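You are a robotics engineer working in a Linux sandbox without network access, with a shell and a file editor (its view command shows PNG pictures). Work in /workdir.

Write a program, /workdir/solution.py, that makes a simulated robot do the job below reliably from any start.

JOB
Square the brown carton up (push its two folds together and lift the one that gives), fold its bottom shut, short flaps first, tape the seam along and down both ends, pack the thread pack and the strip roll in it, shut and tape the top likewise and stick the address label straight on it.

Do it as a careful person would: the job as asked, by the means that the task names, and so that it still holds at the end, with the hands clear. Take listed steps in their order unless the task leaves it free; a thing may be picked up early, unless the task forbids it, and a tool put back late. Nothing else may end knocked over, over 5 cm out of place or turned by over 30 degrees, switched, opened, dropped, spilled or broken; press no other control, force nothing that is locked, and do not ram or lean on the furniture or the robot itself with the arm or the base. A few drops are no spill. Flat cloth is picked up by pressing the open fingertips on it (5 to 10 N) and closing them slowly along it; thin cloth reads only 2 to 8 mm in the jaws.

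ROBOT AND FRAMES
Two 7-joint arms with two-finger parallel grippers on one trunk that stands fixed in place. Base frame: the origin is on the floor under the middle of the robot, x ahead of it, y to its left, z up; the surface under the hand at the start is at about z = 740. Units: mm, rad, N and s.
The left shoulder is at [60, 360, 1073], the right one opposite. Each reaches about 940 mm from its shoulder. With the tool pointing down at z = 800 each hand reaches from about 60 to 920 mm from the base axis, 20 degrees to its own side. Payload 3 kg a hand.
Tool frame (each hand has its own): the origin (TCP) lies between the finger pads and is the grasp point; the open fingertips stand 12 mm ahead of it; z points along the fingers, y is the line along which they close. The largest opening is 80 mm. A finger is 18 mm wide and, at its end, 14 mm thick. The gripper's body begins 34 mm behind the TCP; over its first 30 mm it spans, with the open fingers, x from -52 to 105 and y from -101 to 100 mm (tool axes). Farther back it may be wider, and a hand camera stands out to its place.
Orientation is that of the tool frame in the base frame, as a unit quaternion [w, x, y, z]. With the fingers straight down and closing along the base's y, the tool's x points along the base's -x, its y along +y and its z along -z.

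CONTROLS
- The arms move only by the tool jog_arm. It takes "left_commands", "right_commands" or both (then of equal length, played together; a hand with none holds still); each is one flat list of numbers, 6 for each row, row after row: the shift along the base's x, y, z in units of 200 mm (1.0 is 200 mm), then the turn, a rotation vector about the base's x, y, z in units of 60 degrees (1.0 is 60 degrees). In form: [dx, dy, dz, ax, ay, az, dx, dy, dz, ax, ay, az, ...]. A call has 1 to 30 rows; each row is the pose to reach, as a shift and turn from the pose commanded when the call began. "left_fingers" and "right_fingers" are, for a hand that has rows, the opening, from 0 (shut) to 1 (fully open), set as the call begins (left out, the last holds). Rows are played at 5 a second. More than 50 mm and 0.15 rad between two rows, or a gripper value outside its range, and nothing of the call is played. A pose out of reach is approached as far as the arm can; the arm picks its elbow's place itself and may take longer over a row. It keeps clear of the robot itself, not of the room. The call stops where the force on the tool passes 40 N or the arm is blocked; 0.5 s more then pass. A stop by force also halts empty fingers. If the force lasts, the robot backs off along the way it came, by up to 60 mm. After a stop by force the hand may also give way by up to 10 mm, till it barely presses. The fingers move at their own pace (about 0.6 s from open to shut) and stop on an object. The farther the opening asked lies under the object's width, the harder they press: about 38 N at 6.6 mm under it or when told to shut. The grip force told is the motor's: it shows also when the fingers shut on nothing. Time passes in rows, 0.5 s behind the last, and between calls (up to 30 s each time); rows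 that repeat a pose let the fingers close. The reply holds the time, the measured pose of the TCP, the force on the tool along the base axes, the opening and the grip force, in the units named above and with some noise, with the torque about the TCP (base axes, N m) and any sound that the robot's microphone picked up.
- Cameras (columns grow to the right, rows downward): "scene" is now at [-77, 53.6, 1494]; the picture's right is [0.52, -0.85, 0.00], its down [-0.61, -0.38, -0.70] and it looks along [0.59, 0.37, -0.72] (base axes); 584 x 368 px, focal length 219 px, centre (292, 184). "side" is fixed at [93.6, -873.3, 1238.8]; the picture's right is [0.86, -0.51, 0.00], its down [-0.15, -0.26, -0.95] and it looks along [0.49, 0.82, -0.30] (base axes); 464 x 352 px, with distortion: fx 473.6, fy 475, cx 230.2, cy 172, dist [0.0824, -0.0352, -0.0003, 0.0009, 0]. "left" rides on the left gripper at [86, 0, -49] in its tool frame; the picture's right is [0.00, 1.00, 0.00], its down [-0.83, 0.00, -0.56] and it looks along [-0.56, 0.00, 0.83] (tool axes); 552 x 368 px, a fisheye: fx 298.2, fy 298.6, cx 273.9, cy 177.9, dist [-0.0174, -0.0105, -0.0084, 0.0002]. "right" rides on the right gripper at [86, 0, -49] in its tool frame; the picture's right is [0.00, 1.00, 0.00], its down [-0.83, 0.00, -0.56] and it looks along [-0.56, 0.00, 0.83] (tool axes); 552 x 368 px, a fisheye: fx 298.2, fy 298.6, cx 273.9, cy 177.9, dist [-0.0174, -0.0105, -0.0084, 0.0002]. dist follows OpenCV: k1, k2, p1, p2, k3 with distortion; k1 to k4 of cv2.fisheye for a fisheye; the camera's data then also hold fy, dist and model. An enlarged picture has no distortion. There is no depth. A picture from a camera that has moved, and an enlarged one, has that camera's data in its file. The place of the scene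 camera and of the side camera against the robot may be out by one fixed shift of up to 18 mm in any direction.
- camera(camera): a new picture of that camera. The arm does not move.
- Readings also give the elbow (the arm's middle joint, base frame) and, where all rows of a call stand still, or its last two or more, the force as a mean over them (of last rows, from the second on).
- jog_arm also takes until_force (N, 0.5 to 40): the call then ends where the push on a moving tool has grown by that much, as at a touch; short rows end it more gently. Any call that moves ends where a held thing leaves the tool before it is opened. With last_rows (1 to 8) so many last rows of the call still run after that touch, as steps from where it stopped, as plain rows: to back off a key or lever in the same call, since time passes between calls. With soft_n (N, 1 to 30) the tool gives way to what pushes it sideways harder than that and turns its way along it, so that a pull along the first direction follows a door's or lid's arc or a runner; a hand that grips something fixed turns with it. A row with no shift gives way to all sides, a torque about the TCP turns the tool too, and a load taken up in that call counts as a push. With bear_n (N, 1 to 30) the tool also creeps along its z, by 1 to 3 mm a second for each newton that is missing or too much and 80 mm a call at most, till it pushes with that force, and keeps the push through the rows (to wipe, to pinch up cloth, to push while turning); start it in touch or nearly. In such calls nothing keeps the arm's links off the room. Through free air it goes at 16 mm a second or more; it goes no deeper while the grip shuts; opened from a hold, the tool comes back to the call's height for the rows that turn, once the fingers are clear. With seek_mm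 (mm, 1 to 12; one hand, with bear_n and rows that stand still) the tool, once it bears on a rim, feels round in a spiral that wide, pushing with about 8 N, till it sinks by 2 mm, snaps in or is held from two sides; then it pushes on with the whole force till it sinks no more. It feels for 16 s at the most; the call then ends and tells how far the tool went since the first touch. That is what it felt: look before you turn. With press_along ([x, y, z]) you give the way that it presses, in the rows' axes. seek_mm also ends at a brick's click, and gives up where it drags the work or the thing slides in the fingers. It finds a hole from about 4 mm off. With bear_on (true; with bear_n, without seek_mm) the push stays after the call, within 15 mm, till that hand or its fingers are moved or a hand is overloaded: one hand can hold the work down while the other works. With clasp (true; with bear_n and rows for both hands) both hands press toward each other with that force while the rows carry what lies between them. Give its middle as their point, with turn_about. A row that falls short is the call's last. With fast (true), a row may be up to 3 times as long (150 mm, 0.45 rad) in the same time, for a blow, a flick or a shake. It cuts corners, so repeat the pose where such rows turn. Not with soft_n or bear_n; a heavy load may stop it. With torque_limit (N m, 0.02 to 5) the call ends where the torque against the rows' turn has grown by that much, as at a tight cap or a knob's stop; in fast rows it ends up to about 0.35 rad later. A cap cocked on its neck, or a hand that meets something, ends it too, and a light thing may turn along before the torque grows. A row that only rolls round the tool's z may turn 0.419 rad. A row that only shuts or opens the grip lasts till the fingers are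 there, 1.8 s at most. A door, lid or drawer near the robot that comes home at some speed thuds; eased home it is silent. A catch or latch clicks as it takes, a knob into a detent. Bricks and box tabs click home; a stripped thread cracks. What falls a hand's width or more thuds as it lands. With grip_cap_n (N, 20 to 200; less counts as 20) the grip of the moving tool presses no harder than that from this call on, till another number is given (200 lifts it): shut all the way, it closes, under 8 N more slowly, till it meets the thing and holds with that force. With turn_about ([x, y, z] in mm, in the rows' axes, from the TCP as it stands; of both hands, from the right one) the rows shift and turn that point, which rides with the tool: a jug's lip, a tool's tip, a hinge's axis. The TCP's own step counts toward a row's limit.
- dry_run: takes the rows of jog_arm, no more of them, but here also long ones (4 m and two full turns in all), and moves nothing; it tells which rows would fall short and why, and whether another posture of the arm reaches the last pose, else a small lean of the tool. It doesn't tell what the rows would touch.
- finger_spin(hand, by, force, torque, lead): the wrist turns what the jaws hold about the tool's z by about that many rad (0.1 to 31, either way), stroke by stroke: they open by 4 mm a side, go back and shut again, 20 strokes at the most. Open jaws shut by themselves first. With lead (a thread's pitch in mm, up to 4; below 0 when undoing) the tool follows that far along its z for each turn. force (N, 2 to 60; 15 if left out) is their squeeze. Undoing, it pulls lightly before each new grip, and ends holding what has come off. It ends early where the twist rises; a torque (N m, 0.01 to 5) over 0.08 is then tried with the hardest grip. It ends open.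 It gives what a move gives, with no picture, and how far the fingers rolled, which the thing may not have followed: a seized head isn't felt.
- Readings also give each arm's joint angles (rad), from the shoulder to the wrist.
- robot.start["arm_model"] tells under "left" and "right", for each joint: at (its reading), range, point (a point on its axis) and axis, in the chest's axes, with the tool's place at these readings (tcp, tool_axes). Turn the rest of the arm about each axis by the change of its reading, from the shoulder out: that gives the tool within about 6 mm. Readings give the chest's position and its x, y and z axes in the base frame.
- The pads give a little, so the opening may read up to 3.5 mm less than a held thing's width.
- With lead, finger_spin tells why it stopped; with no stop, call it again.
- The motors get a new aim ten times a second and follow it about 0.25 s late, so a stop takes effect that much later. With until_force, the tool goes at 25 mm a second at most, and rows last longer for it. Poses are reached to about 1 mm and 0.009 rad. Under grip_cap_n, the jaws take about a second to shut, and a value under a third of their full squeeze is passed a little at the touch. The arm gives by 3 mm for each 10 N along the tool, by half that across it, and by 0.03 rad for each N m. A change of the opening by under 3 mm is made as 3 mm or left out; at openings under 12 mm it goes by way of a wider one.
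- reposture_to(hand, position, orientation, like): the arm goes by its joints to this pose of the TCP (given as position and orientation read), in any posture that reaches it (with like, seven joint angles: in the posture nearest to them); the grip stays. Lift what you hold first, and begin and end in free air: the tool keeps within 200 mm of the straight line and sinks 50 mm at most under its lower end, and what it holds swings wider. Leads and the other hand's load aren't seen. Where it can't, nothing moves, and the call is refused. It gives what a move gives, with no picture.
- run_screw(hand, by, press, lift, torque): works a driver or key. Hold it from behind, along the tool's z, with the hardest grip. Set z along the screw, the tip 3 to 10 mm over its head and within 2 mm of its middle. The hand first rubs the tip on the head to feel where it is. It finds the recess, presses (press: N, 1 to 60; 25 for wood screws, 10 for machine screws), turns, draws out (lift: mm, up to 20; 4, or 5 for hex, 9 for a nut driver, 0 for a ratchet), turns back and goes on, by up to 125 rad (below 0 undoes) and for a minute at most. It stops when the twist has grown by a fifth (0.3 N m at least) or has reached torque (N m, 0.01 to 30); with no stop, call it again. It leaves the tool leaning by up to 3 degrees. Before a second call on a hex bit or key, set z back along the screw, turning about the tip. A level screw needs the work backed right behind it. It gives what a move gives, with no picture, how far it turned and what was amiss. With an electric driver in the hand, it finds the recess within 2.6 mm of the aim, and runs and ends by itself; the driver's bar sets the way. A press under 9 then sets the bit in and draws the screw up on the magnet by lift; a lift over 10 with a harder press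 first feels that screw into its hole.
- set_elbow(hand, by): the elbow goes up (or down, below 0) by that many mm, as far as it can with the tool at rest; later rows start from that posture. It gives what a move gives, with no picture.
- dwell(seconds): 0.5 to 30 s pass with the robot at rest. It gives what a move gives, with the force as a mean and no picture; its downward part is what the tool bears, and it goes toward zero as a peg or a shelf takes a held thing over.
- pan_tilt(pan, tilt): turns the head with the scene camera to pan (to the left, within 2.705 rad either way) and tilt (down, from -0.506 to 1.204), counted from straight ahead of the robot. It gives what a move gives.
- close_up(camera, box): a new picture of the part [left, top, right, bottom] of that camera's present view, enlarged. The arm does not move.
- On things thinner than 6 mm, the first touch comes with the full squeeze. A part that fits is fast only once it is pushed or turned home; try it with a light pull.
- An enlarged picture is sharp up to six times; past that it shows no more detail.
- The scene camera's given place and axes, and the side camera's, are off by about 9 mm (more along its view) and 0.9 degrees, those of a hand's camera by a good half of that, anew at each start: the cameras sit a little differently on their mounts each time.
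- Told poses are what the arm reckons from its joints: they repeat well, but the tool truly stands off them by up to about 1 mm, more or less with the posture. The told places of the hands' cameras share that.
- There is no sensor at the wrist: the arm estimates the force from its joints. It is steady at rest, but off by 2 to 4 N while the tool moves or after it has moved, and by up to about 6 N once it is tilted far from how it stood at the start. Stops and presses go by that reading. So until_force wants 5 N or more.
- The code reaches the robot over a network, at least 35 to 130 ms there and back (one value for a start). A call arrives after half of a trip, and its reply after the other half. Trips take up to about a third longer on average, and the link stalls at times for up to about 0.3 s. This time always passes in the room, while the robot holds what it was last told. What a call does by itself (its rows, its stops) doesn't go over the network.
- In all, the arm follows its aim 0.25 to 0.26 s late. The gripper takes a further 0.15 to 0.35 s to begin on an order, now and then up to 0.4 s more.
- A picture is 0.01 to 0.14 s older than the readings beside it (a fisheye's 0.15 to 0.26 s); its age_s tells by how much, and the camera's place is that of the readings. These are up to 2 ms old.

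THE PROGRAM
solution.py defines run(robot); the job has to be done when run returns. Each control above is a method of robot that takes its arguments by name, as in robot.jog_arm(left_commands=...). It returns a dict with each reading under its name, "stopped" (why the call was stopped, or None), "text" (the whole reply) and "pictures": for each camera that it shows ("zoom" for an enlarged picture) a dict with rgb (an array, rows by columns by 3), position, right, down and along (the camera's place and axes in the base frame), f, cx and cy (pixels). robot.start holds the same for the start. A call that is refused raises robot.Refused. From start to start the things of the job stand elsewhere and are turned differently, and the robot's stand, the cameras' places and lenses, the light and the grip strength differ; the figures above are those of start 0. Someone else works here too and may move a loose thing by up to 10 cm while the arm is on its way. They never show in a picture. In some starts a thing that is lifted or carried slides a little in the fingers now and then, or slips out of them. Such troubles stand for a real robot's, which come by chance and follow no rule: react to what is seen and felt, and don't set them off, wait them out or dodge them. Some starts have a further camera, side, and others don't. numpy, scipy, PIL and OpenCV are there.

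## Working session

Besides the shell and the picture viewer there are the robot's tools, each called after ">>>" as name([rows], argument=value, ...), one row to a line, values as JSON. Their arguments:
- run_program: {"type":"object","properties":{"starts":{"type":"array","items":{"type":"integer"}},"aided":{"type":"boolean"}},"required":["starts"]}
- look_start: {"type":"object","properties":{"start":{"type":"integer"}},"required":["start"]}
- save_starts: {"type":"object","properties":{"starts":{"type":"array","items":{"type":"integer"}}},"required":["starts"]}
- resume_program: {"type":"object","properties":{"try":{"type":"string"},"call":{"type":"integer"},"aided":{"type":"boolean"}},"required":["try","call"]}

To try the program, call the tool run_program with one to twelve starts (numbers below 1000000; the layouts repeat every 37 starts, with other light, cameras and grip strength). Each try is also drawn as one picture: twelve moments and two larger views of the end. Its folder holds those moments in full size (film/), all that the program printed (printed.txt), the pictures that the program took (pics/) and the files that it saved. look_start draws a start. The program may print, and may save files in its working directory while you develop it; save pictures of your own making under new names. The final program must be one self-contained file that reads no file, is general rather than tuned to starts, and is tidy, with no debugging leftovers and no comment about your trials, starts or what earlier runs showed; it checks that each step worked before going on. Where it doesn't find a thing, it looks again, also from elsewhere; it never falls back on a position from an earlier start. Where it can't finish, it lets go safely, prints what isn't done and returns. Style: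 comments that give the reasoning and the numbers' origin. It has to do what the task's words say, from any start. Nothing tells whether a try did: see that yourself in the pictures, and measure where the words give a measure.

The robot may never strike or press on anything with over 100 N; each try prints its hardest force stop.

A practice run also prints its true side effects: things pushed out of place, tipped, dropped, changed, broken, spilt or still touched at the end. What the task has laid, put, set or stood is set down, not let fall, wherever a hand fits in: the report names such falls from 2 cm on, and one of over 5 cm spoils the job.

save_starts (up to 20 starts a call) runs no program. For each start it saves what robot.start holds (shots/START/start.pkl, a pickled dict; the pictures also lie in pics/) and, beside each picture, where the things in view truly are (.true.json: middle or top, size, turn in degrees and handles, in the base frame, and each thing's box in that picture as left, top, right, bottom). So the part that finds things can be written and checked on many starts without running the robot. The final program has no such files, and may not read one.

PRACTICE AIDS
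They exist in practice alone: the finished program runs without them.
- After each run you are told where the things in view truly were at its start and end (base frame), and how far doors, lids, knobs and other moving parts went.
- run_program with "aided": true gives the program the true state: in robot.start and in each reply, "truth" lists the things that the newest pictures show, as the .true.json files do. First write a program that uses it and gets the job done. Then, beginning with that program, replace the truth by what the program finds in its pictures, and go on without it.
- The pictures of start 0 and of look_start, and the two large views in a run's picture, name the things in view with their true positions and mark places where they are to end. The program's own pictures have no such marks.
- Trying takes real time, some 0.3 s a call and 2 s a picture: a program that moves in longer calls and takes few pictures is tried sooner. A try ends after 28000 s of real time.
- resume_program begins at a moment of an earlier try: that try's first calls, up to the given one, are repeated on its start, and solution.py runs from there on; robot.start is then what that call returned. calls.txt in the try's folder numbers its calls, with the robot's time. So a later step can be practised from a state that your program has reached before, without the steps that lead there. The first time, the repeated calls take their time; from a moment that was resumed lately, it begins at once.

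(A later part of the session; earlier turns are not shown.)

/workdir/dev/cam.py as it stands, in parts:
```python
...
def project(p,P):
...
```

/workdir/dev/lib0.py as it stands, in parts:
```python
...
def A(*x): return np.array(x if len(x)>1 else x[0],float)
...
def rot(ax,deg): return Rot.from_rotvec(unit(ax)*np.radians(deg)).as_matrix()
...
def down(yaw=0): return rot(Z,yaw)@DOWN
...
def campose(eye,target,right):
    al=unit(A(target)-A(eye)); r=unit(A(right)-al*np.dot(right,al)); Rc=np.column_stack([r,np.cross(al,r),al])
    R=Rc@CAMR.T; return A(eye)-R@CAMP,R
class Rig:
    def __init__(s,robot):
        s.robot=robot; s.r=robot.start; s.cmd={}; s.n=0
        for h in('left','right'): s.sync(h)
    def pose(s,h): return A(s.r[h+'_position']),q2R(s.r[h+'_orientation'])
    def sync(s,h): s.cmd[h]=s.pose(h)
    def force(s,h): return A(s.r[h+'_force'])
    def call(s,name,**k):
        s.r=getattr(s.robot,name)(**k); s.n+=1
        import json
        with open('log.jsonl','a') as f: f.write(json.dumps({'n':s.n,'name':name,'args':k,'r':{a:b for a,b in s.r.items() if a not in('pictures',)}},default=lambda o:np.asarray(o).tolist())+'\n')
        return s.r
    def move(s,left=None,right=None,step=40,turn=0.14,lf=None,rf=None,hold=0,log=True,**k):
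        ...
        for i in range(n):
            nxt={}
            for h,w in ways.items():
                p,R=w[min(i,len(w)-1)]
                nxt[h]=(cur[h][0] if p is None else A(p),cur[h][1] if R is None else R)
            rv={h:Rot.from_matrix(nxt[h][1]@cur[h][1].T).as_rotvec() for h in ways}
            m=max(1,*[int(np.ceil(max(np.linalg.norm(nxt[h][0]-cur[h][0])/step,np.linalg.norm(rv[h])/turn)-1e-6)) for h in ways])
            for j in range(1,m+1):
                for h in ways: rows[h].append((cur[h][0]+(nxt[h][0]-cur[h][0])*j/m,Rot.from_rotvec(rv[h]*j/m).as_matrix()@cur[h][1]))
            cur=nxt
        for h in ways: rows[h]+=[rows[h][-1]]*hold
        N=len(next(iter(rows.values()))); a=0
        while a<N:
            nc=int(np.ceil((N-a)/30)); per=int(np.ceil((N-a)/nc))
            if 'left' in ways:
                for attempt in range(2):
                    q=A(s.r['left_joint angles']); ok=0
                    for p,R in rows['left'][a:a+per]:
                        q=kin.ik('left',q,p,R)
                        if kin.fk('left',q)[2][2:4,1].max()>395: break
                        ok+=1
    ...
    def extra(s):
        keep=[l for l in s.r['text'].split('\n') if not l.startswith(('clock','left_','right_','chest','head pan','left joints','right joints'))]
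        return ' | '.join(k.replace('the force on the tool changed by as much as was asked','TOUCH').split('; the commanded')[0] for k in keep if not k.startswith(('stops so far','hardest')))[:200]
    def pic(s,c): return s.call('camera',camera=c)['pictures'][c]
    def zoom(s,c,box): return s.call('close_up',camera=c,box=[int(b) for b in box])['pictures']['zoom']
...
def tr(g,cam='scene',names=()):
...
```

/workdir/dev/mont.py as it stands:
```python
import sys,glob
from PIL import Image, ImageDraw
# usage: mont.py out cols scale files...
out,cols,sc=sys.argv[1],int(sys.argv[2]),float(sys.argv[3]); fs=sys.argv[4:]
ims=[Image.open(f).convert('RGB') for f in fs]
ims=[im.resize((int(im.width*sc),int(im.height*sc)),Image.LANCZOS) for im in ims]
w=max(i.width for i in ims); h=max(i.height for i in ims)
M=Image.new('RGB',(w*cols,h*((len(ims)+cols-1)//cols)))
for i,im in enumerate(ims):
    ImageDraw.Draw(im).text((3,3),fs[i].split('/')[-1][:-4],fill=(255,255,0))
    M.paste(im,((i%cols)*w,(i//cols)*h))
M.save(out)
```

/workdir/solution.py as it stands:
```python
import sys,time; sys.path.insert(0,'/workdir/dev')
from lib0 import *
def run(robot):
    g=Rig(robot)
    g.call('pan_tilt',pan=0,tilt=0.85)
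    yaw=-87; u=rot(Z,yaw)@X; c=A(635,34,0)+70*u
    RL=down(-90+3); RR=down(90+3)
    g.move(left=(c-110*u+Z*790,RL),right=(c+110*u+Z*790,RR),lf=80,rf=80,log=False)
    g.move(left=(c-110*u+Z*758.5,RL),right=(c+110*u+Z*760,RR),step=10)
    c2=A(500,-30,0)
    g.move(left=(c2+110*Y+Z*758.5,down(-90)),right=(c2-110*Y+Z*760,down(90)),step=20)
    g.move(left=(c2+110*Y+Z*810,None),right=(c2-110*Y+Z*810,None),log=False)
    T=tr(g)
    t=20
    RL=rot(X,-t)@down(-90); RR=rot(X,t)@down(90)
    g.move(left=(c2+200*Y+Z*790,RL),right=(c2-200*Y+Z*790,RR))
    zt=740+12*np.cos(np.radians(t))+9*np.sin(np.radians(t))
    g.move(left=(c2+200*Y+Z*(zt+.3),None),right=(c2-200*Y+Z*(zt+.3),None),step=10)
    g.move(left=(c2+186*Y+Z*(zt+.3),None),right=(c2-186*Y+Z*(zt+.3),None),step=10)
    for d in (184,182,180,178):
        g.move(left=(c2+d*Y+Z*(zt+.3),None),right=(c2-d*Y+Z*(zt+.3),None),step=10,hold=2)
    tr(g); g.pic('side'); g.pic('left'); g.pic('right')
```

>>> run_program(starts=[5], aided=true)

```text
start 5: the program crashed; ended at 9 s after 6 calls; force stops 0; side effects: none; picture: runs/007_start5/film.png
truly, at the start (base frame, mm): brown carton middle [635.0, 34.0, 742.0], turned -87.0 degrees; thread pack middle [660.0, 242.0, 765.0], turned -135.0 degrees; brown carton inside top [595.0, 32.0, 813.0], turned -87.0 degrees; strip roll middle [649.0, 352.0, 765.0], turned -31.0 degrees; address label middle [835.0, 250.0, 815.0], turned -98.0 degrees; brown carton back wall middle [643.0, -106.0, 751.0], turned to 178.0 degrees (shut 90.0, open 0.0); brown carton right wall middle [644.0, -136.0, 744.0], turned to 2.0 degrees (shut 90.0, open 0.0); brown carton back bottom flap middle [562.0, -111.0, 751.0], turned to 0.0 degrees (shut 90.0, open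 0.0); brown carton back top flap middle [724.0, -101.0, 751.0], turned to 0.0 degrees (shut 90.0, open 0.0); brown carton right bottom flap middle [567.0, -140.0, 744.0], turned to -0.0 degrees (shut 90.0, open 0.0); brown carton right top flap middle [722.0, -132.0, 744.0], turned to -0.0 degrees (shut 90.0, open 0.0); brown carton front bottom flap middle [554.0, 29.0, 742.0], turned to 0.0 degrees (shut 90.0, open 0.0); brown carton front top flap middle [716.0, 38.0, 742.0], turned to 0.0 degrees (shut 90.0, open 0.0); brown carton left wall middle [633.0, 64.0, 748.0], turned to 2.0 degrees (shut 90.0, open 0.0); brown carton left bottom flap middle [556.0, 59.0, 748.0], turned to 0.0 degrees (shut 90.0, open 0.0); brown carton left top flap middle [710.0, 68.0, 748.0], turned to 0.0 degrees (shut 90.0, open 0.0)
truly, at the end (base frame, mm): brown carton middle [504.0, 40.0, 742.0], turned -90.0 degrees; thread pack middle [660.0, 242.0, 765.0], turned -135.0 degrees; brown carton inside top [464.0, 39.0, 813.0], turned -90.0 degrees; strip roll middle [649.0, 352.0, 765.0], turned -31.0 degrees; address label middle [835.0, 250.0, 815.0], turned -98.0 degrees; brown carton left wall middle [504.0, 70.0, 748.0], turned to 2.0 degrees (shut 90.0, open 0.0); brown carton right wall middle [505.0, -131.0, 744.0], turned to 2.0 degrees (shut 90.0, open 0.0); brown carton back wall middle [505.0, -100.0, 751.0], turned to 178.0 degrees (shut 90.0, open 0.0); brown carton left bottom flap middle [426.0, 69.0, 748.0], turned to 0.4 degrees (shut 90.0, open 0.0); brown carton right bottom flap middle [428.0, -131.0, 744.0], turned to -0.0 degrees (shut 90.0, open 0.0); brown carton left top flap middle [581.0, 70.0, 748.0], turned to 0.2 degrees (shut 90.0, open 0.0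); brown carton back bottom flap middle [424.0, -101.0, 750.0], turned to 0.2 degrees (shut 90.0, open 0.0); brown carton right top flap middle [583.0, -130.0, 744.0], turned to -0.0 degrees (shut 90.0, open 0.0); brown carton front bottom flap middle [423.0, 39.0, 742.0], turned to 0.0 degrees (shut 90.0, open 0.0); brown carton back top flap middle [586.0, -100.0, 751.0], turned to 0.0 degrees (shut 90.0, open 0.0); brown carton front top flap middle [585.0, 40.0, 742.0], turned to 0.0 degrees (shut 90.0, open 0.0)
truly, parts that move: brown carton back wall turns from 90 (shut) to 0 (open) degrees: 178 at the start, 178 to 178 on the way, 178 at the end; brown carton right wall turns from 90 (shut) to 0 (open) degrees: 2 at the start, 2 to 2 on the way, 2 at the end; brown carton back bottom flap turns from 90 (shut) to 0 (open) degrees: 0 at the start, 0 to 0.2 on the way, 0.2 at the end; brown carton back top flap turns from 90 (shut) to 0 (open) degrees: 0 at the start, 0 to 0 on the way, 0 at the end; brown carton right bottom flap turns from 90 (shut) to 0 (open) degrees: -0 at the start, -0 to -0 on the way, -0 at the end; brown carton right top flap turns from 90 (shut) to 0 (open) degrees: -0 at the start, -0 to -0 on the way, -0 at the end; brown carton front bottom flap turns from 90 (shut) to 0 (open) degrees: 0 at the start, 0 to 0 on the way, 0 at the end; brown carton front top flap turns from 90 (shut) to 0 (open) degrees: 0 at the start, 0 to 0 on the way, 0 at the end
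#3 5.8 l [632.9  73.6 762.4] err [-0.  -0.3  3.9] F [-1.5  3.7  9. ] op 80.0 ey 274.0 
#3 5.8 r [ 645.3 -145.6  764.1] err [0.9 0.2 4.1] F [-0.9 -1.5  9.8] op 80.0 ey -309.9 
#4 8.0 l [502.1  79.6 762.3] err [ 2.1 -0.4  3.8] F [4.7 2.3 6.6] op 79.6 ey 273.9 
#4 8.0 r [ 502.  -139.7  764.1] err [2.  0.3 4.1] F [ 1.6 -5.   9.6] op 79.6 ey -301.2 
   TRUTH C [504.0, 40.0, 742.0] yaw -90.0 tilt 0 | bbf:0 btf:0 bw:178 fbf:0 ftf:0 lbf:0 ltf:0 lw:2 rbf:0 rtf:0 rw:2
Traceback (most recent call last):
  File "solution.py", line 16, in run
    g.move(left=(c2+200*Y+Z*790,RL),right=(c2-200*Y+Z*790,RR))
    ~~~~~~^^^^^^^^^^^^^^^^^^^^^^^^^^^^^^^^^^^^^^^^^^^^^^^^^^^^
  File "/workdir/dev/lib0.py", line 50, in move
    q=A(s.r['left_joint angles']); ok=0
        ~~~^^^^^^^^^^^^^^^^^^^^^
KeyError: 'left_joint angles'
```

```bash
cd /workdir; sed -i "s/s.r=getattr(s.robot,name)(\*\*k); s.n+=1/s.r={**s.r,**getattr(s.robot,name)(**k)}; s.n+=1/" dev/lib0.py; sed -i 's/c2=A(500,-30,0)/c2=A(500,-30,0); sh=A(-5,0,0)/; s/left=(c2+110\*Y+Z\*758.5,down(-90)),right=(c2-110\*Y+Z\*760,down(90))/left=(c2+sh+110*Y+Z*758.5,down(-90)),right=(c2+sh-110*Y+Z*760,down(90))/' solution.py
```

```text
(no output)
```

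>>> run_program(starts=[5], aided=true)

```text
start 5: the program ran to its end; ended at 21 s after 20 calls; force stops 0; side effects: swap carton right is still touched; swap carton back is still touched; swap carton left is still touched; picture: runs/008_start5/film.png
truly, at the start (base frame, mm): brown carton middle [635.0, 34.0, 742.0], turned -87.0 degrees; thread pack middle [660.0, 242.0, 765.0], turned -135.0 degrees; brown carton inside top [595.0, 32.0, 813.0], turned -87.0 degrees; strip roll middle [649.0, 352.0, 765.0], turned -31.0 degrees; address label middle [835.0, 250.0, 815.0], turned -98.0 degrees; brown carton back wall middle [643.0, -106.0, 751.0], turned to 178.0 degrees (shut 90.0, open 0.0); brown carton right wall middle [644.0, -136.0, 744.0], turned to 2.0 degrees (shut 90.0, open 0.0); brown carton back bottom flap middle [562.0, -111.0, 751.0], turned to 0.0 degrees (shut 90.0, open 0.0); brown carton back top flap middle [724.0, -101.0, 751.0], turned to 0.0 degrees (shut 90.0, open 0.0); brown carton right bottom flap middle [567.0, -140.0, 744.0], turned to -0.0 degrees (shut 90.0, open 0.0); brown carton right top flap middle [722.0, -132.0, 744.0], turned to -0.0 degrees (shut 90.0, open 0.0); brown carton front bottom flap middle [554.0, 29.0, 742.0], turned to 0.0 degrees (shut 90.0, open 0.0); brown carton front top flap middle [716.0, 38.0, 742.0], turned to 0.0 degrees (shut 90.0, open 0.0); brown carton left wall middle [633.0, 64.0, 748.0], turned to 2.0 degrees (shut 90.0, open 0.0); brown carton left bottom flap middle [556.0, 59.0, 748.0], turned to 0.0 degrees (shut 90.0, open 0.0); brown carton left top flap middle [710.0, 68.0, 748.0], turned to 0.0 degrees (shut 90.0, open 0.0)
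truly, at the end (base frame, mm): brown carton middle [499.0, 41.0, 742.0], turned -90.0 degrees; thread pack middle [660.0, 242.0, 765.0], turned -135.0 degrees; brown carton inside top [459.0, 41.0, 813.0], turned -90.0 degrees; strip roll middle [649.0, 352.0, 765.0], turned -31.0 degrees; address label middle [835.0, 250.0, 815.0], turned -98.0 degrees; brown carton left wall middle [499.0, 71.0, 748.0], turned to 2.0 degrees (shut 90.0, open 0.0); brown carton right wall middle [498.0, -130.0, 744.0], turned to 2.0 degrees (shut 90.0, open 0.0); brown carton left top flap middle [577.0, 70.0, 748.0], turned to 0.1 degrees (shut 90.0, open 0.0); brown carton right top flap middle [575.0, -130.0, 744.0], turned to -0.0 degrees (shut 90.0, open 0.0); brown carton left bottom flap middle [422.0, 71.0, 748.0], turned to 0.3 degrees (shut 90.0, open 0.0); brown carton back wall middle [498.0, -99.0, 751.0], turned to 178.0 degrees (shut 90.0, open 0.0); brown carton right bottom flap middle [421.0, -129.0, 744.0], turned to 0.0 degrees (shut 90.0, open 0.0); brown carton back top flap middle [579.0, -100.0, 751.0], turned to 0.0 degrees (shut 90.0, open 0.0); brown carton front top flap middle [580.0, 40.0, 742.0], turned to 0.1 degrees (shut 90.0, open 0.0); brown carton front bottom flap middle [418.0, 41.0, 742.0], turned to 0.0 degrees (shut 90.0, open 0.0); brown carton back bottom flap middle [417.0, -99.0, 750.0], turned to 0.2 degrees (shut 90.0, open 0.0)
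truly, parts that move: brown carton back wall turns from 90 (shut) to 0 (open) degrees: 178 at the start, 178 to 178 on the way, 178 at the end; brown carton right wall turns from 90 (shut) to 0 (open) degrees: 2 at the start, 2 to 2 on the way, 2 at the end; brown carton back bottom flap turns from 90 (shut) to 0 (open) degrees: 0 at the start, 0 to 0.2 on the way, 0.2 at the end; brown carton back top flap turns from 90 (shut) to 0 (open) degrees: 0 at the start, 0 to 0 on the way, 0 at the end; brown carton right bottom flap turns from 90 (shut) to 0 (open) degrees: -0 at the start, -0 to -0 on the way, 0 at the end; brown carton right top flap turns from 90 (shut) to 0 (open) degrees: -0 at the start, -0 to -0 on the way, -0 at the end; brown carton front bottom flap turns from 90 (shut) to 0 (open) degrees: 0 at the start, 0 to 0.1 on the way, 0 at the end; brown carton front top flap turns from 90 (shut) to 0 (open) degrees: 0 at the start, 0 to 0.1 on the way, 0.1 at the end
#3 6.0 l [632.7  73.5 762.4] err [-0.2 -0.4  3.9] F [-1.2  2.2  6.2] op 80.0 ey 274.0 
#3 6.0 r [ 644.7 -145.7  764.2] err [0.3 0.1 4.2] F [-1.8 -0.1 10.9] op 80.0 ey -310.8 
#4 8.2 l [497.4  79.9 761.9] err [ 2.4 -0.1  3.4] F [4.3 3.1 8.8] op 80.0 ey 273.9 
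#4 8.2 r [ 497.  -140.   764.1] err [2.  0.  4.1] F [ 5.1 -1.8  8.2] op 79.5 ey -300.0 
   TRUTH C [498.0, 40.0, 742.0] yaw -90.0 tilt 0 | bbf:0 btf:0 bw:178 fbf:0 ftf:0 lbf:0 ltf:0 lw:2 rbf:0 rtf:0 rw:2
  elbow [253.9, 322.0, 1333.1] [0.03, 0.407, 0.398, 2.457, 0.269, 0.225, -1.436] left hand out of reach, approached as far as the arm can: row 1
#9 12.4 l [499.5 169.3 790.5] err [-0.5 -0.7  0.5] F [-1.1  0.1 -0.7] op 80.0 ey 368.0 
#9 12.4 r [ 499.5 -229.5  790.5] err [-0.5  0.5  0.5] F [-0.5  2.3  1.8] op 80.0 ey -429.9 
  elbow [258.1, 335.0, 1332.0] [-0.054, 0.417, 0.443, 2.461, 0.71, 0.237, -1.915] left hand out of reach, approached as far as the arm can: row 1
#11 15.0 l [499.8 170.1 754.9] err [-0.2  0.1  0.2] F [ 0.2 -0.3  0.5] op 80.0 ey 340.0 
#11 15.0 r [ 500.1 -229.6  754.3] err [ 0.1  0.4 -0.4] F [-1.9  0.9  6.2] op 80.0 ey -431.9 
#12 16.0 l [499.7 155.9 755. ] err [-0.3 -0.1  0.3] F [ 0.6 -0.4 -0.1] op 80.0 ey 331.9 
#12 16.0 r [ 499.4 -215.7  754.4] err [-0.6  0.3 -0.3] F [-0.3 -0.5  2.1] op 80.0 ey -423.0 
#13 17.2 l [499.7 154.  755.1] err [-0.3  0.   0.4] F [ 0.4  0.2 -0.1] op 80.0 ey 331.9 
#13 17.2 r [ 499.6 -213.7  754.4] err [-0.4  0.3 -0.3] F [ 0.  -0.6  1.8] op 80.0 ey -422.0 
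#14 18.4 l [499.6 152.4 755.3] err [-0.4  0.4  0.6] F [0.2 2.2 1. ] op 80.0 ey 331.1 
#14 18.4 r [ 499.4 -212.2  754.6] err [-0.6 -0.2 -0.1] F [ 0.6 -2.1  0.2] op 80.0 ey -421.1 
#15 19.7 l [500.4 151.6 755.9] err [0.4 1.6 1.2] F [0.  4.1 2.5] op 80.0 ey 330.0 
#15 19.7 r [ 499.2 -211.7  754.6] err [-0.8 -1.7 -0.1] F [-0.3 -6.2  0.4] op 80.0 ey -419.9 
#16 20.9 l [500.6 150.7 756.5] err [0.6 2.7 1.8] F [1.  6.2 4.7] op 80.0 ey 328.9 
#16 20.9 r [ 499.6 -210.7  754.9] err [-0.4 -2.7  0.2] F [-0.1 -9.2  0.4] op 80.0 ey -419.9 
   TRUTH C [499.0, 41.0, 742.0] yaw -90.0 tilt 0 | bbf:0 btf:0 bw:178 fbf:0 ftf:0 lbf:0 ltf:0 lw:2 rbf:0 rtf:0 rw:2
```

```bash
cd /workdir; cat > solution.py <<'E'
import sys,time; sys.path.insert(0,'/workdir/dev')
from lib0 import *
def run(robot):
    g=Rig(robot); c2=A(500,-30,0); t=20
    RL=rot(X,-t)@down(-90); RR=rot(X,t)@down(90); zt=754.65
    g.cmd['left']=(c2+178*Y+Z*zt,RL); g.cmd['right']=(c2-178*Y+Z*zt,RR)
    P=lambda a:(c2+Y*(-178+140*(1-np.cos(np.radians(a))))+Z*(zt+140*np.sin(np.radians(a))),RR)
    a0=0
    for a1 in (10,25,45):
        g.move(right=[P(a) for a in np.linspace(a0,a1,6)[1:]],hold=2); a0=a1; print(g.force('left'))
        tr(g); g.pic('side')
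    g.move(right=(P(45)[0]-Y*25+Z*5,None),step=5)
    tr(g); g.call('dwell',seconds=5); tr(g); g.pic('side')
E
```

```text
(no output)
```

>>> resume_program(try="008_start5", call=16, aided=true)

```text
start 5: the program ran to its end; ended at 36 s after 14 calls; force stops 0; side effects: swap carton left is still touched; picture: runs/009_start5/film.png
truly, at the start (base frame, mm): brown carton middle [635.0, 34.0, 742.0], turned -87.0 degrees; thread pack middle [660.0, 242.0, 765.0], turned -135.0 degrees; brown carton inside top [595.0, 32.0, 813.0], turned -87.0 degrees; strip roll middle [649.0, 352.0, 765.0], turned -31.0 degrees; address label middle [835.0, 250.0, 815.0], turned -98.0 degrees; brown carton back wall middle [643.0, -106.0, 751.0], turned to 178.0 degrees (shut 90.0, open 0.0); brown carton right wall middle [644.0, -136.0, 744.0], turned to 2.0 degrees (shut 90.0, open 0.0); brown carton back bottom flap middle [562.0, -111.0, 751.0], turned to 0.0 degrees (shut 90.0, open 0.0); brown carton back top flap middle [724.0, -101.0, 751.0], turned to 0.0 degrees (shut 90.0, open 0.0); brown carton right bottom flap middle [567.0, -140.0, 744.0], turned to -0.0 degrees (shut 90.0, open 0.0); brown carton right top flap middle [722.0, -132.0, 744.0], turned to -0.0 degrees (shut 90.0, open 0.0); brown carton front bottom flap middle [554.0, 29.0, 742.0], turned to 0.0 degrees (shut 90.0, open 0.0); brown carton front top flap middle [716.0, 38.0, 742.0], turned to 0.0 degrees (shut 90.0, open 0.0); brown carton left wall middle [633.0, 64.0, 748.0], turned to 2.0 degrees (shut 90.0, open 0.0); brown carton left bottom flap middle [556.0, 59.0, 748.0], turned to 0.0 degrees (shut 90.0, open 0.0); brown carton left top flap middle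 [710.0, 68.0, 748.0], turned to 0.0 degrees (shut 90.0, open 0.0)
truly, at the end (base frame, mm): brown carton middle [500.0, 50.0, 742.0], turned -90.0 degrees; thread pack middle [660.0, 242.0, 765.0], turned -135.0 degrees; brown carton inside top [461.0, 50.0, 813.0], turned -90.0 degrees; strip roll middle [649.0, 352.0, 765.0], turned -31.0 degrees; address label middle [835.0, 250.0, 815.0], turned -98.0 degrees; brown carton left wall middle [500.0, 80.0, 748.0], turned to 2.0 degrees (shut 90.0, open 0.0); brown carton left top flap middle [578.0, 79.0, 748.0], turned to 0.1 degrees (shut 90.0, open 0.0); brown carton left bottom flap middle [423.0, 80.0, 748.0], turned to 0.2 degrees (shut 90.0, open 0.0); brown carton front top flap middle [581.0, 49.0, 742.0], turned to 0.0 degrees (shut 90.0, open 0.0); brown carton front bottom flap middle [419.0, 50.0, 742.0], turned to 0.0 degrees (shut 90.0, open 0.0); brown carton right wall middle [499.0, -121.0, 744.0], turned to 2.0 degrees (shut 90.0, open 0.0); brown carton back wall middle [499.0, -90.0, 751.0], turned to 178.0 degrees (shut 90.0, open 0.0); brown carton right top flap middle [576.0, -121.0, 744.0], turned to 0.1 degrees (shut 90.0, open 0.0); brown carton right bottom flap middle [421.0, -120.0, 744.0], turned to -0.0 degrees (shut 90.0, open 0.0); brown carton back top flap middle [580.0, -91.0, 750.0], turned to 0.3 degrees (shut 90.0, open 0.0); brown carton back bottom flap middle [418.0, -90.0, 750.0], turned to 0.5 degrees (shut 90.0, open 0.0)
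truly, parts that move: brown carton back wall turns from 90 (shut) to 0 (open) degrees: 178 at the start, 178 to 178 on the way, 178 at the end; brown carton right wall turns from 90 (shut) to 0 (open) degrees: 2 at the start, 2 to 2 on the way, 2 at the end; brown carton back bottom flap turns from 90 (shut) to 0 (open) degrees: 0 at the start, 0 to 0.5 on the way, 0.5 at the end; brown carton back top flap turns from 90 (shut) to 0 (open) degrees: 0 at the start, 0 to 0.3 on the way, 0.3 at the end; brown carton right bottom flap turns from 90 (shut) to 0 (open) degrees: -0 at the start, -0 to -0 on the way, -0 at the end; brown carton right top flap turns from 90 (shut) to 0 (open) degrees: -0 at the start, -0 to 0.1 on the way, 0.1 at the end; brown carton front bottom flap turns from 90 (shut) to 0 (open) degrees: 0 at the start, 0 to 0.1 on the way, 0 at the end; brown carton front top flap turns from 90 (shut) to 0 (open) degrees: 0 at the start, 0 to 0.1 on the way, 0 at the end
#1 22.9 r [ 499.9 -208.9  778.7] err [-0.1 -3.  -0.3] F [ 1.1 -8.3  3.6] op 80.0 ey -419.9 
[0.6 7.3 6.3]
   TRUTH C [499.0, 42.0, 749.0] yaw -90.0 tilt 4 | bbf:0 btf:0 bw:178 fbf:0 ftf:0 lbf:0 ltf:0 lw:2 rbf:0 rtf:0 rw:2
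#4 25.2 r [ 500.7 -200.1  814.7] err [ 0.7 -5.2  0.9] F [ -1.9 -15.9   2.4] op 80.0 ey -409.1 
[-0.1 11.9  8.5]
   TRUTH C [500.0, 47.0, 759.0] yaw -90.0 tilt 10 | bbf:0 btf:0 bw:178 fbf:0 ftf:0 lbf:0 ltf:0 lw:2 rbf:0 rtf:0 rw:2
#7 27.4 r [ 502.  -177.2  856.6] err [  2.  -10.2   3. ] F [ -0.9 -29.6  10.1] op 80.0 ey -393.0 
[-0.3 21.1 14. ]
   TRUTH C [501.0, 61.0, 771.0] yaw -90.0 tilt 17 | bbf:0 btf:0 bw:178 fbf:0 ftf:0 lbf:0 ltf:0 lw:2 rbf:0 rtf:0 rw:2
#10 29.5 r [ 499.8 -191.4  858.5] err [-0.2  0.6 -0.1] F [-0.1  0.2  2.3] op 80.0 ey -397.9 
   TRUTH C [500.0, 49.0, 742.0] yaw -91.0 tilt 0 | bbf:0 btf:0 bw:178 fbf:0 ftf:0 lbf:0 ltf:0 lw:2 rbf:0 rtf:0 rw:2
   TRUTH C [500.0, 50.0, 742.0] yaw -90.0 tilt 0 | bbf:0 btf:0 bw:178 fbf:0 ftf:0 lbf:0 ltf:0 lw:2 rbf:0 rtf:0 rw:2
```

```bash
cd /workdir; cat > solution.py <<'E'
import sys,time; sys.path.insert(0,'/workdir/dev')
from lib0 import *
from cam import project
def zat(g,cam,P,half):
    p=g.pic(cam); u,v=project(p,P); return g.zoom(cam,[max(0,u-half),max(0,v-half),min(551,u+half),min(367,v+half)])
def run(robot):
    g=Rig(robot); c2=A(499,-30,0)
    # right hand vertical near the right fold; left camera looks along the fold
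    g.move(left=((480,200,900),down()),right=((500,-230,820),down(90)),log=False)
    g.move(right=((500,-212,753),down(90)))
    g.move(left=campose([330,-60,830],[453,-205,752],[-.7,.7,0]))
    zat(g,'left',[453,-205,755],40)
    g.move(right=((500,-260,900),down(90)),log=False)
    zat(g,'left',[500,-260,900],60)
    g.move(right=((500,-260,900),down(0)),log=False)
    zat(g,'left',[500,-260,900],80)
    g.move(right=((560,-260,880),down(0)),log=False)
    g.move(right=campose([540,-280,800],[500,-200,748],[-1,-.3,0]))
    zat(g,'right',[460,-200,748],60)
E
```

```text
(no output)
```

>>> resume_program(try="008_start5", call=6, aided=true)

```text
start 5: the program ran to its end; ended at 26 s after 15 calls; force stops 1, the hardest at 112 N; side effects: swap carton left bottom is still touched; picture: runs/010_start5/film.png
truly, at the start (base frame, mm): brown carton middle [635.0, 34.0, 742.0], turned -87.0 degrees; thread pack middle [660.0, 242.0, 765.0], turned -135.0 degrees; brown carton inside top [595.0, 32.0, 813.0], turned -87.0 degrees; strip roll middle [649.0, 352.0, 765.0], turned -31.0 degrees; address label middle [835.0, 250.0, 815.0], turned -98.0 degrees; brown carton back wall middle [643.0, -106.0, 751.0], turned to 178.0 degrees (shut 90.0, open 0.0); brown carton right wall middle [644.0, -136.0, 744.0], turned to 2.0 degrees (shut 90.0, open 0.0); brown carton back bottom flap middle [562.0, -111.0, 751.0], turned to 0.0 degrees (shut 90.0, open 0.0); brown carton back top flap middle [724.0, -101.0, 751.0], turned to 0.0 degrees (shut 90.0, open 0.0); brown carton right bottom flap middle [567.0, -140.0, 744.0], turned to -0.0 degrees (shut 90.0, open 0.0); brown carton right top flap middle [722.0, -132.0, 744.0], turned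 to -0.0 degrees (shut 90.0, open 0.0); brown carton front bottom flap middle [554.0, 29.0, 742.0], turned to 0.0 degrees (shut 90.0, open 0.0); brown carton front top flap middle [716.0, 38.0, 742.0], turned to 0.0 degrees (shut 90.0, open 0.0); brown carton left wall middle [633.0, 64.0, 748.0], turned to 2.0 degrees (shut 90.0, open 0.0); brown carton left bottom flap middle [556.0, 59.0, 748.0], turned to 0.0 degrees (shut 90.0, open 0.0); brown carton left top flap middle [710.0, 68.0, 748.0], turned to 0.0 degrees (shut 90.0, open 0.0)
truly, at the end (base frame, mm): brown carton middle [499.0, 38.0, 742.0], turned -90.0 degrees; thread pack middle [660.0, 242.0, 765.0], turned -135.0 degrees; brown carton inside top [460.0, 37.0, 813.0], turned -90.0 degrees; strip roll middle [649.0, 352.0, 765.0], turned -31.0 degrees; address label middle [835.0, 250.0, 815.0], turned -98.0 degrees; brown carton right wall middle [500.0, -133.0, 744.0], turned to 2.0 degrees (shut 90.0, open 0.0); brown carton front bottom flap middle [418.0, 37.0, 742.0], turned to -0.0 degrees (shut 90.0, open 0.0); brown carton back wall middle [500.0, -102.0, 751.0], turned to 178.0 degrees (shut 90.0, open 0.0); brown carton back bottom flap middle [419.0, -103.0, 750.0], turned to 0.2 degrees (shut 90.0, open 0.0); brown carton right bottom flap middle [423.0, -133.0, 744.0], turned to 0.0 degrees (shut 90.0, open 0.0); brown carton right top flap middle [577.0, -132.0, 744.0], turned to -0.0 degrees (shut 90.0, open 0.0); brown carton left bottom flap middle [422.0, 67.0, 748.0], turned to 0.4 degrees (shut 90.0, open 0.0); brown carton back top flap middle [581.0, -102.0, 751.0], turned to 0.0 degrees (shut 90.0, open 0.0); brown carton left wall middle [499.0, 68.0, 748.0], turned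 to 2.0 degrees (shut 90.0, open 0.0); brown carton front top flap middle [581.0, 38.0, 742.0], turned to 0.1 degrees (shut 90.0, open 0.0); brown carton left top flap middle [576.0, 68.0, 748.0], turned to 0.1 degrees (shut 90.0, open 0.0)
truly, parts that move: brown carton back wall turns from 90 (shut) to 0 (open) degrees: 178 at the start, 178 to 178 on the way, 178 at the end; brown carton right wall turns from 90 (shut) to 0 (open) degrees: 2 at the start, 2 to 2 on the way, 2 at the end; brown carton back bottom flap turns from 90 (shut) to 0 (open) degrees: 0 at the start, 0 to 0.2 on the way, 0.2 at the end; brown carton back top flap turns from 90 (shut) to 0 (open) degrees: 0 at the start, 0 to 0 on the way, 0 at the end; brown carton right bottom flap turns from 90 (shut) to 0 (open) degrees: -0 at the start, -0 to -0 on the way, 0 at the end; brown carton right top flap turns from 90 (shut) to 0 (open) degrees: -0 at the start, -0 to -0 on the way, -0 at the end; brown carton front bottom flap turns from 90 (shut) to 0 (open) degrees: 0 at the start, 0 to 0.1 on the way, -0 at the end; brown carton front top flap turns from 90 (shut) to 0 (open) degrees: 0 at the start, 0 to 0.1 on the way, 0.1 at the end
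#2 13.4 r [ 500.3 -212.2  752.9] err [ 0.3 -0.2 -0.1] F [-1.9 -0.8  0.5] op 80.0 ey -328.0 
#3 16.0 l [429.  -28.2 813.8] err [0. 0. 0.] F [-1.3 -1.6  2.5] op 80.0 ey 281.9 stopped in row 10 (left hand): the force on the tool passed its limit at 112 N (the readings are from after the stop)
#13 25.8 r [ 499.6 -190.4  793.2] err [ 0.3 -0.3  0.3] F [-1.2 -1.5  0.4] op 80.0 ey -450.1
```

```bash
cd /workdir; python3 dev/mont.py dev/m.png 4 0.75 runs/010_start5/pics/*zoom.png
```

```text
(no output)
```

View /workdir/dev/m.png

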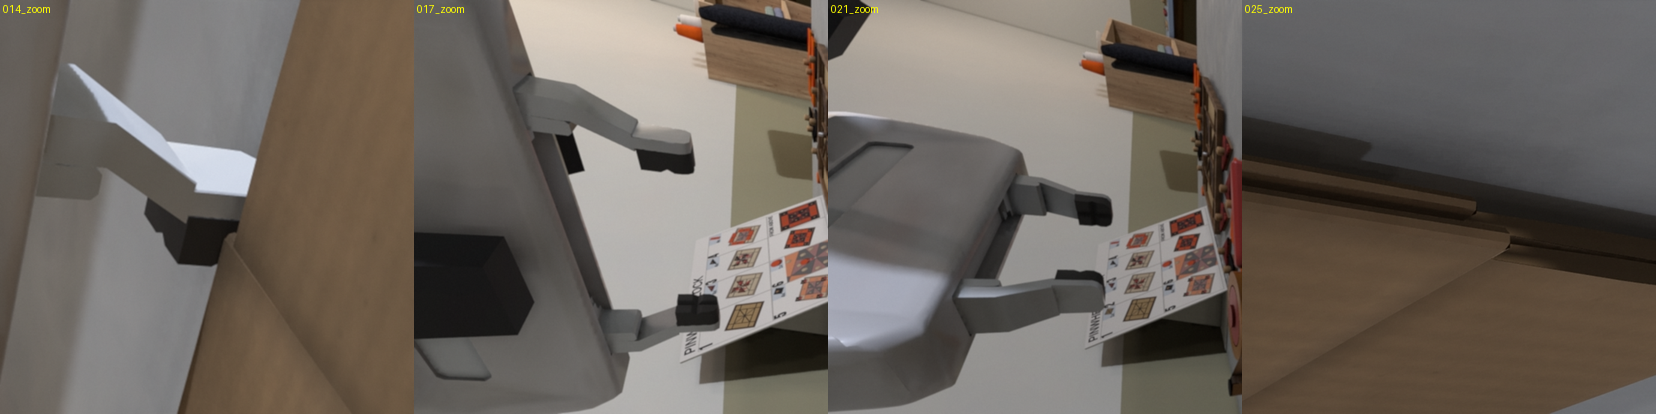

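```bash
cd /workdir; python3 - <<'E'
s=open('dev/lib0.py').read()
s=s.replace("class Rig:","""HULL=np.array([[x,y,z] for x in(-31,31) for y in(-101,101) for z in(-36,-100)]+[[-52,y,z] for y in(-20,20) for z in(-36,-80)]+[[105,y,z] for y in(-15,15) for z in(-45,-70)]+[[80,y,-36] for y in(-15,15)],float)
class Rig:""")
s=s.replace("        N=len(next(iter(rows.values()))); a=0","""        for h in ways:
            for p,R in rows[h]:
                zz=(HULL@R.T+p)[:,2].min()
                if zz<741: raise RuntimeError('hull under the table %s %s %.1f'%(h,p,zz))
        N=len(next(iter(rows.values()))); a=0""")
open('dev/lib0.py','w').write(s)
E
cat > solution.py <<'E'
import sys,time; sys.path.insert(0,'/workdir/dev')
from lib0 import *
def run(robot):
    g=Rig(robot); c2=A(499,-30,0)
    for t in (0,-8,6):
        T=tr(g); c=A(T['brown carton']['centre']); c2=A(c[0],c[1]-70,0)
        RL=rot(X,-t)@down(-90); RR=rot(X,t)@down(90); r=np.radians(t)
        zt=740.5+12*np.cos(r)+9*abs(np.sin(r))
        g.move(left=(c2+200*Y+Z*790,RL),right=(c2-200*Y+Z*790,RR),log=False)
        g.move(left=(c2+200*Y+Z*zt,None),right=(c2-200*Y+Z*zt,None),step=10,log=False)
        print('tilt',t)
        for d in (180,176,173,170.5,168.5):
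            st=g.move(left=(c2+d*Y+Z*zt,None),right=(c2-d*Y+Z*zt,None),step=5,hold=2,log=False)
            print(d,g.pose('left')[0],g.force('left'),g.pose('right')[0],g.force('right'),g.extra())
            if st or abs(g.force('left')[1])>30: break
        tr(g)
        g.move(right=(g.cmd['right'][0]+Z*15,None),step=3,hold=2); T=tr(g)
        if T.get('brown carton right wall',{}).get('now',2)>4: break
        g.move(right=(g.cmd['right'][0]-Z*14,None),step=5,log=False)
        g.move(left=(c2+200*Y+Z*(zt+2),None),right=(c2-200*Y+Z*(zt+2),None),step=10,log=False)
        g.move(left=(c2+200*Y+Z*800,None),right=(c2-200*Y+Z*800,None),log=False)
    g.pic('side')
E
```

```text
(no output)
```

>>> resume_program(try="008_start5", call=6, aided=true)

```text
start 5: the program ran to its end; ended at 22 s after 12 calls; force stops 1, the hardest at 40 N; side effects: swap carton is still touched; swap carton right is still touched; swap carton left is still touched; picture: runs/011_start5/film.png
truly, at the start (base frame, mm): brown carton middle [635.0, 34.0, 742.0], turned -87.0 degrees; thread pack middle [660.0, 242.0, 765.0], turned -135.0 degrees; brown carton inside top [595.0, 32.0, 813.0], turned -87.0 degrees; strip roll middle [649.0, 352.0, 765.0], turned -31.0 degrees; address label middle [835.0, 250.0, 815.0], turned -98.0 degrees; brown carton back wall middle [643.0, -106.0, 751.0], turned to 178.0 degrees (shut 90.0, open 0.0); brown carton right wall middle [644.0, -136.0, 744.0], turned to 2.0 degrees (shut 90.0, open 0.0); brown carton back bottom flap middle [562.0, -111.0, 751.0], turned to 0.0 degrees (shut 90.0, open 0.0); brown carton back top flap middle [724.0, -101.0, 751.0], turned to 0.0 degrees (shut 90.0, open 0.0); brown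 carton right bottom flap middle [567.0, -140.0, 744.0], turned to -0.0 degrees (shut 90.0, open 0.0); brown carton right top flap middle [722.0, -132.0, 744.0], turned to -0.0 degrees (shut 90.0, open 0.0); brown carton front bottom flap middle [554.0, 29.0, 742.0], turned to 0.0 degrees (shut 90.0, open 0.0); brown carton front top flap middle [716.0, 38.0, 742.0], turned to 0.0 degrees (shut 90.0, open 0.0); brown carton left wall middle [633.0, 64.0, 748.0], turned to 2.0 degrees (shut 90.0, open 0.0); brown carton left bottom flap middle [556.0, 59.0, 748.0], turned to 0.0 degrees (shut 90.0, open 0.0); brown carton left top flap middle [710.0, 68.0, 748.0], turned to 0.0 degrees (shut 90.0, open 0.0)
truly, at the end (base frame, mm): brown carton middle [500.0, 40.0, 742.0], turned -90.0 degrees; thread pack middle [660.0, 242.0, 765.0], turned -135.0 degrees; brown carton inside top [461.0, 40.0, 814.0], turned -90.0 degrees; strip roll middle [649.0, 352.0, 765.0], turned -31.0 degrees; address label middle [835.0, 250.0, 815.0], turned -98.0 degrees; brown carton left wall middle [500.0, 71.0, 756.0], turned to 8.1 degrees (shut 90.0, open 0.0); brown carton right wall middle [499.0, -130.0, 752.0], turned to 8.1 degrees (shut 90.0, open 0.0); brown carton left bottom flap middle [423.0, 71.0, 755.0], turned to 0.3 degrees (shut 90.0, open 0.0); brown carton back wall middle [499.0, -99.0, 765.0], turned to 171.9 degrees (shut 90.0, open 0.0); brown carton right bottom flap middle [422.0, -129.0, 752.0], turned to 0.0 degrees (shut 90.0, open 0.0); brown carton left top flap middle [578.0, 71.0, 755.0], turned to 0.1 degrees (shut 90.0, open 0.0); brown carton right top flap middle [577.0, -130.0, 752.0], turned to -0.0 degrees (shut 90.0, open 0.0); brown carton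 front bottom flap middle [419.0, 40.0, 742.0], turned to 0.0 degrees (shut 90.0, open 0.0); brown carton back bottom flap middle [418.0, -98.0, 765.0], turned to 0.2 degrees (shut 90.0, open 0.0); brown carton back top flap middle [581.0, -99.0, 765.0], turned to 0.0 degrees (shut 90.0, open 0.0); brown carton front top flap middle [581.0, 40.0, 742.0], turned to 0.1 degrees (shut 90.0, open 0.0)
truly, parts that move: brown carton back wall turns from 90 (shut) to 0 (open) degrees: 178 at the start, 171.9 to 178 on the way, 171.9 at the end; brown carton right wall turns from 90 (shut) to 0 (open) degrees: 2 at the start, 2 to 8.1 on the way, 8.1 at the end; brown carton back bottom flap turns from 90 (shut) to 0 (open) degrees: 0 at the start, 0 to 0.2 on the way, 0.2 at the end; brown carton back top flap turns from 90 (shut) to 0 (open) degrees: 0 at the start, 0 to 0 on the way, 0 at the end; brown carton right bottom flap turns from 90 (shut) to 0 (open) degrees: -0 at the start, -0 to -0 on the way, 0 at the end; brown carton right top flap turns from 90 (shut) to 0 (open) degrees: -0 at the start, -0 to -0 on the way, -0 at the end; brown carton front bottom flap turns from 90 (shut) to 0 (open) degrees: 0 at the start, 0 to 0 on the way, 0 at the end; brown carton front top flap turns from 90 (shut) to 0 (open) degrees: 0 at the start, 0 to 0.1 on the way, 0.1 at the end
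   TRUTH C [498.0, 40.0, 742.0] yaw -90.0 tilt 0 | bbf:0 btf:0 bw:178 fbf:0 ftf:0 lbf:0 ltf:0 lw:2 rbf:0 rtf:0 rw:2
tilt 0
180 [498.2 149.6 752.8] [1.2 0.  0.8] [ 497.9 -210.   752.7] [ 0.3 -1.1 -0.1] 
176 [498.7 148.7 752.8] [0.9 6.4 4.1] [ 497.8 -208.5  752.6] [ 0.5 -7.3  1.5] 
173 [498.9 148.6 752.7] [ 0.9 15.   2.9] [ 497.6 -208.6  752.5] [  0.4 -13.9   2.5] 
170.5 [498.5 148.6 752.7] [ 1.4 20.6  4. ] [ 497.9 -208.4  752.5] [  1.7 -20.7   1.7] 
168.5 [499.1 148.6 752.7] [ 1.  25.4  4.1] [ 497.9 -208.2  752.5] [  1.9 -25.5   1.9] 
   TRUTH C [500.0, 40.0, 742.0] yaw -90.0 tilt 0 | bbf:0 btf:0 bw:178 fbf:0 ftf:0 lbf:0 ltf:0 lw:2 rbf:0 rtf:0 rw:2
#10 21.6 r [ 497.8 -207.4  766.9] err [-0.2 -8.9 -0.6] F [  0.7 -23.4   1.7] op 80.0 ey -326.8 
   TRUTH C [500.0, 40.0, 742.0] yaw -90.0 tilt 0 | bbf:0 btf:0 bw:171 fbf:0 ftf:0 lbf:0 ltf:0 lw:8 rbf:0 rtf:0 rw:8
```

```bash
cd /workdir; tail -9 runs/011_start5/calls.txt | tr '\n' ';'; python3 - <<'E'
import json
for l in open('/workdir/runs/011_start5/log.jsonl'):
    e=json.loads(l)
    if e['r']['stopped']: print(e['n'],e['r']['stopped'])
E
cat > solution.py <<'E'
import sys,time; sys.path.insert(0,'/workdir/dev')
from lib0 import *
def run(robot):
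    g=Rig(robot); c2=A(498,-30,0); zt=752.5
    RL=down(-90); RR=down(90)
    g.cmd['left']=(c2+168.5*Y+Z*zt,RL); g.cmd['right']=(c2-168.5*Y+Z*(zt+15),RR)
    def dd(a): return np.interp(a,[6,12,20,45],[168.5,172,175,176.5])
    P=lambda a:(c2+Y*(-dd(a)+140*(1-np.cos(np.radians(a))))+Z*(zt+140*np.sin(np.radians(a+2))-5),RR)
    L=lambda a:(c2+Y*dd(a)+Z*zt,RL)
    a0=6
    for a1 in (12,20,30,40):
        aa=np.linspace(a0,a1,5)[1:]
        g.move(right=[P(a) for a in aa],left=[L(a) for a in aa],hold=2); a0=a1
        tr(g)
    g.pic('side')
    g.move(right=(P(40)[0]-Y*30,None),step=5)
    tr(g); g.call('dwell',seconds=5); tr(g); g.pic('side')
E
```

```text
10 14.6 s jog_arm;11 15.8 s jog_arm;12 17.0 s jog_arm;13 18.2 s jog_arm;14 19.4 s jog_arm;15 19.6 s camera;16 21.6 s jog_arm;17 21.7 s camera;18 21.8 s camera;3 stopped in row 4 (left hand): the force on the tool passed its limit at 40 N (the readings are from after the stop); the commanded pose is now the measured one
```

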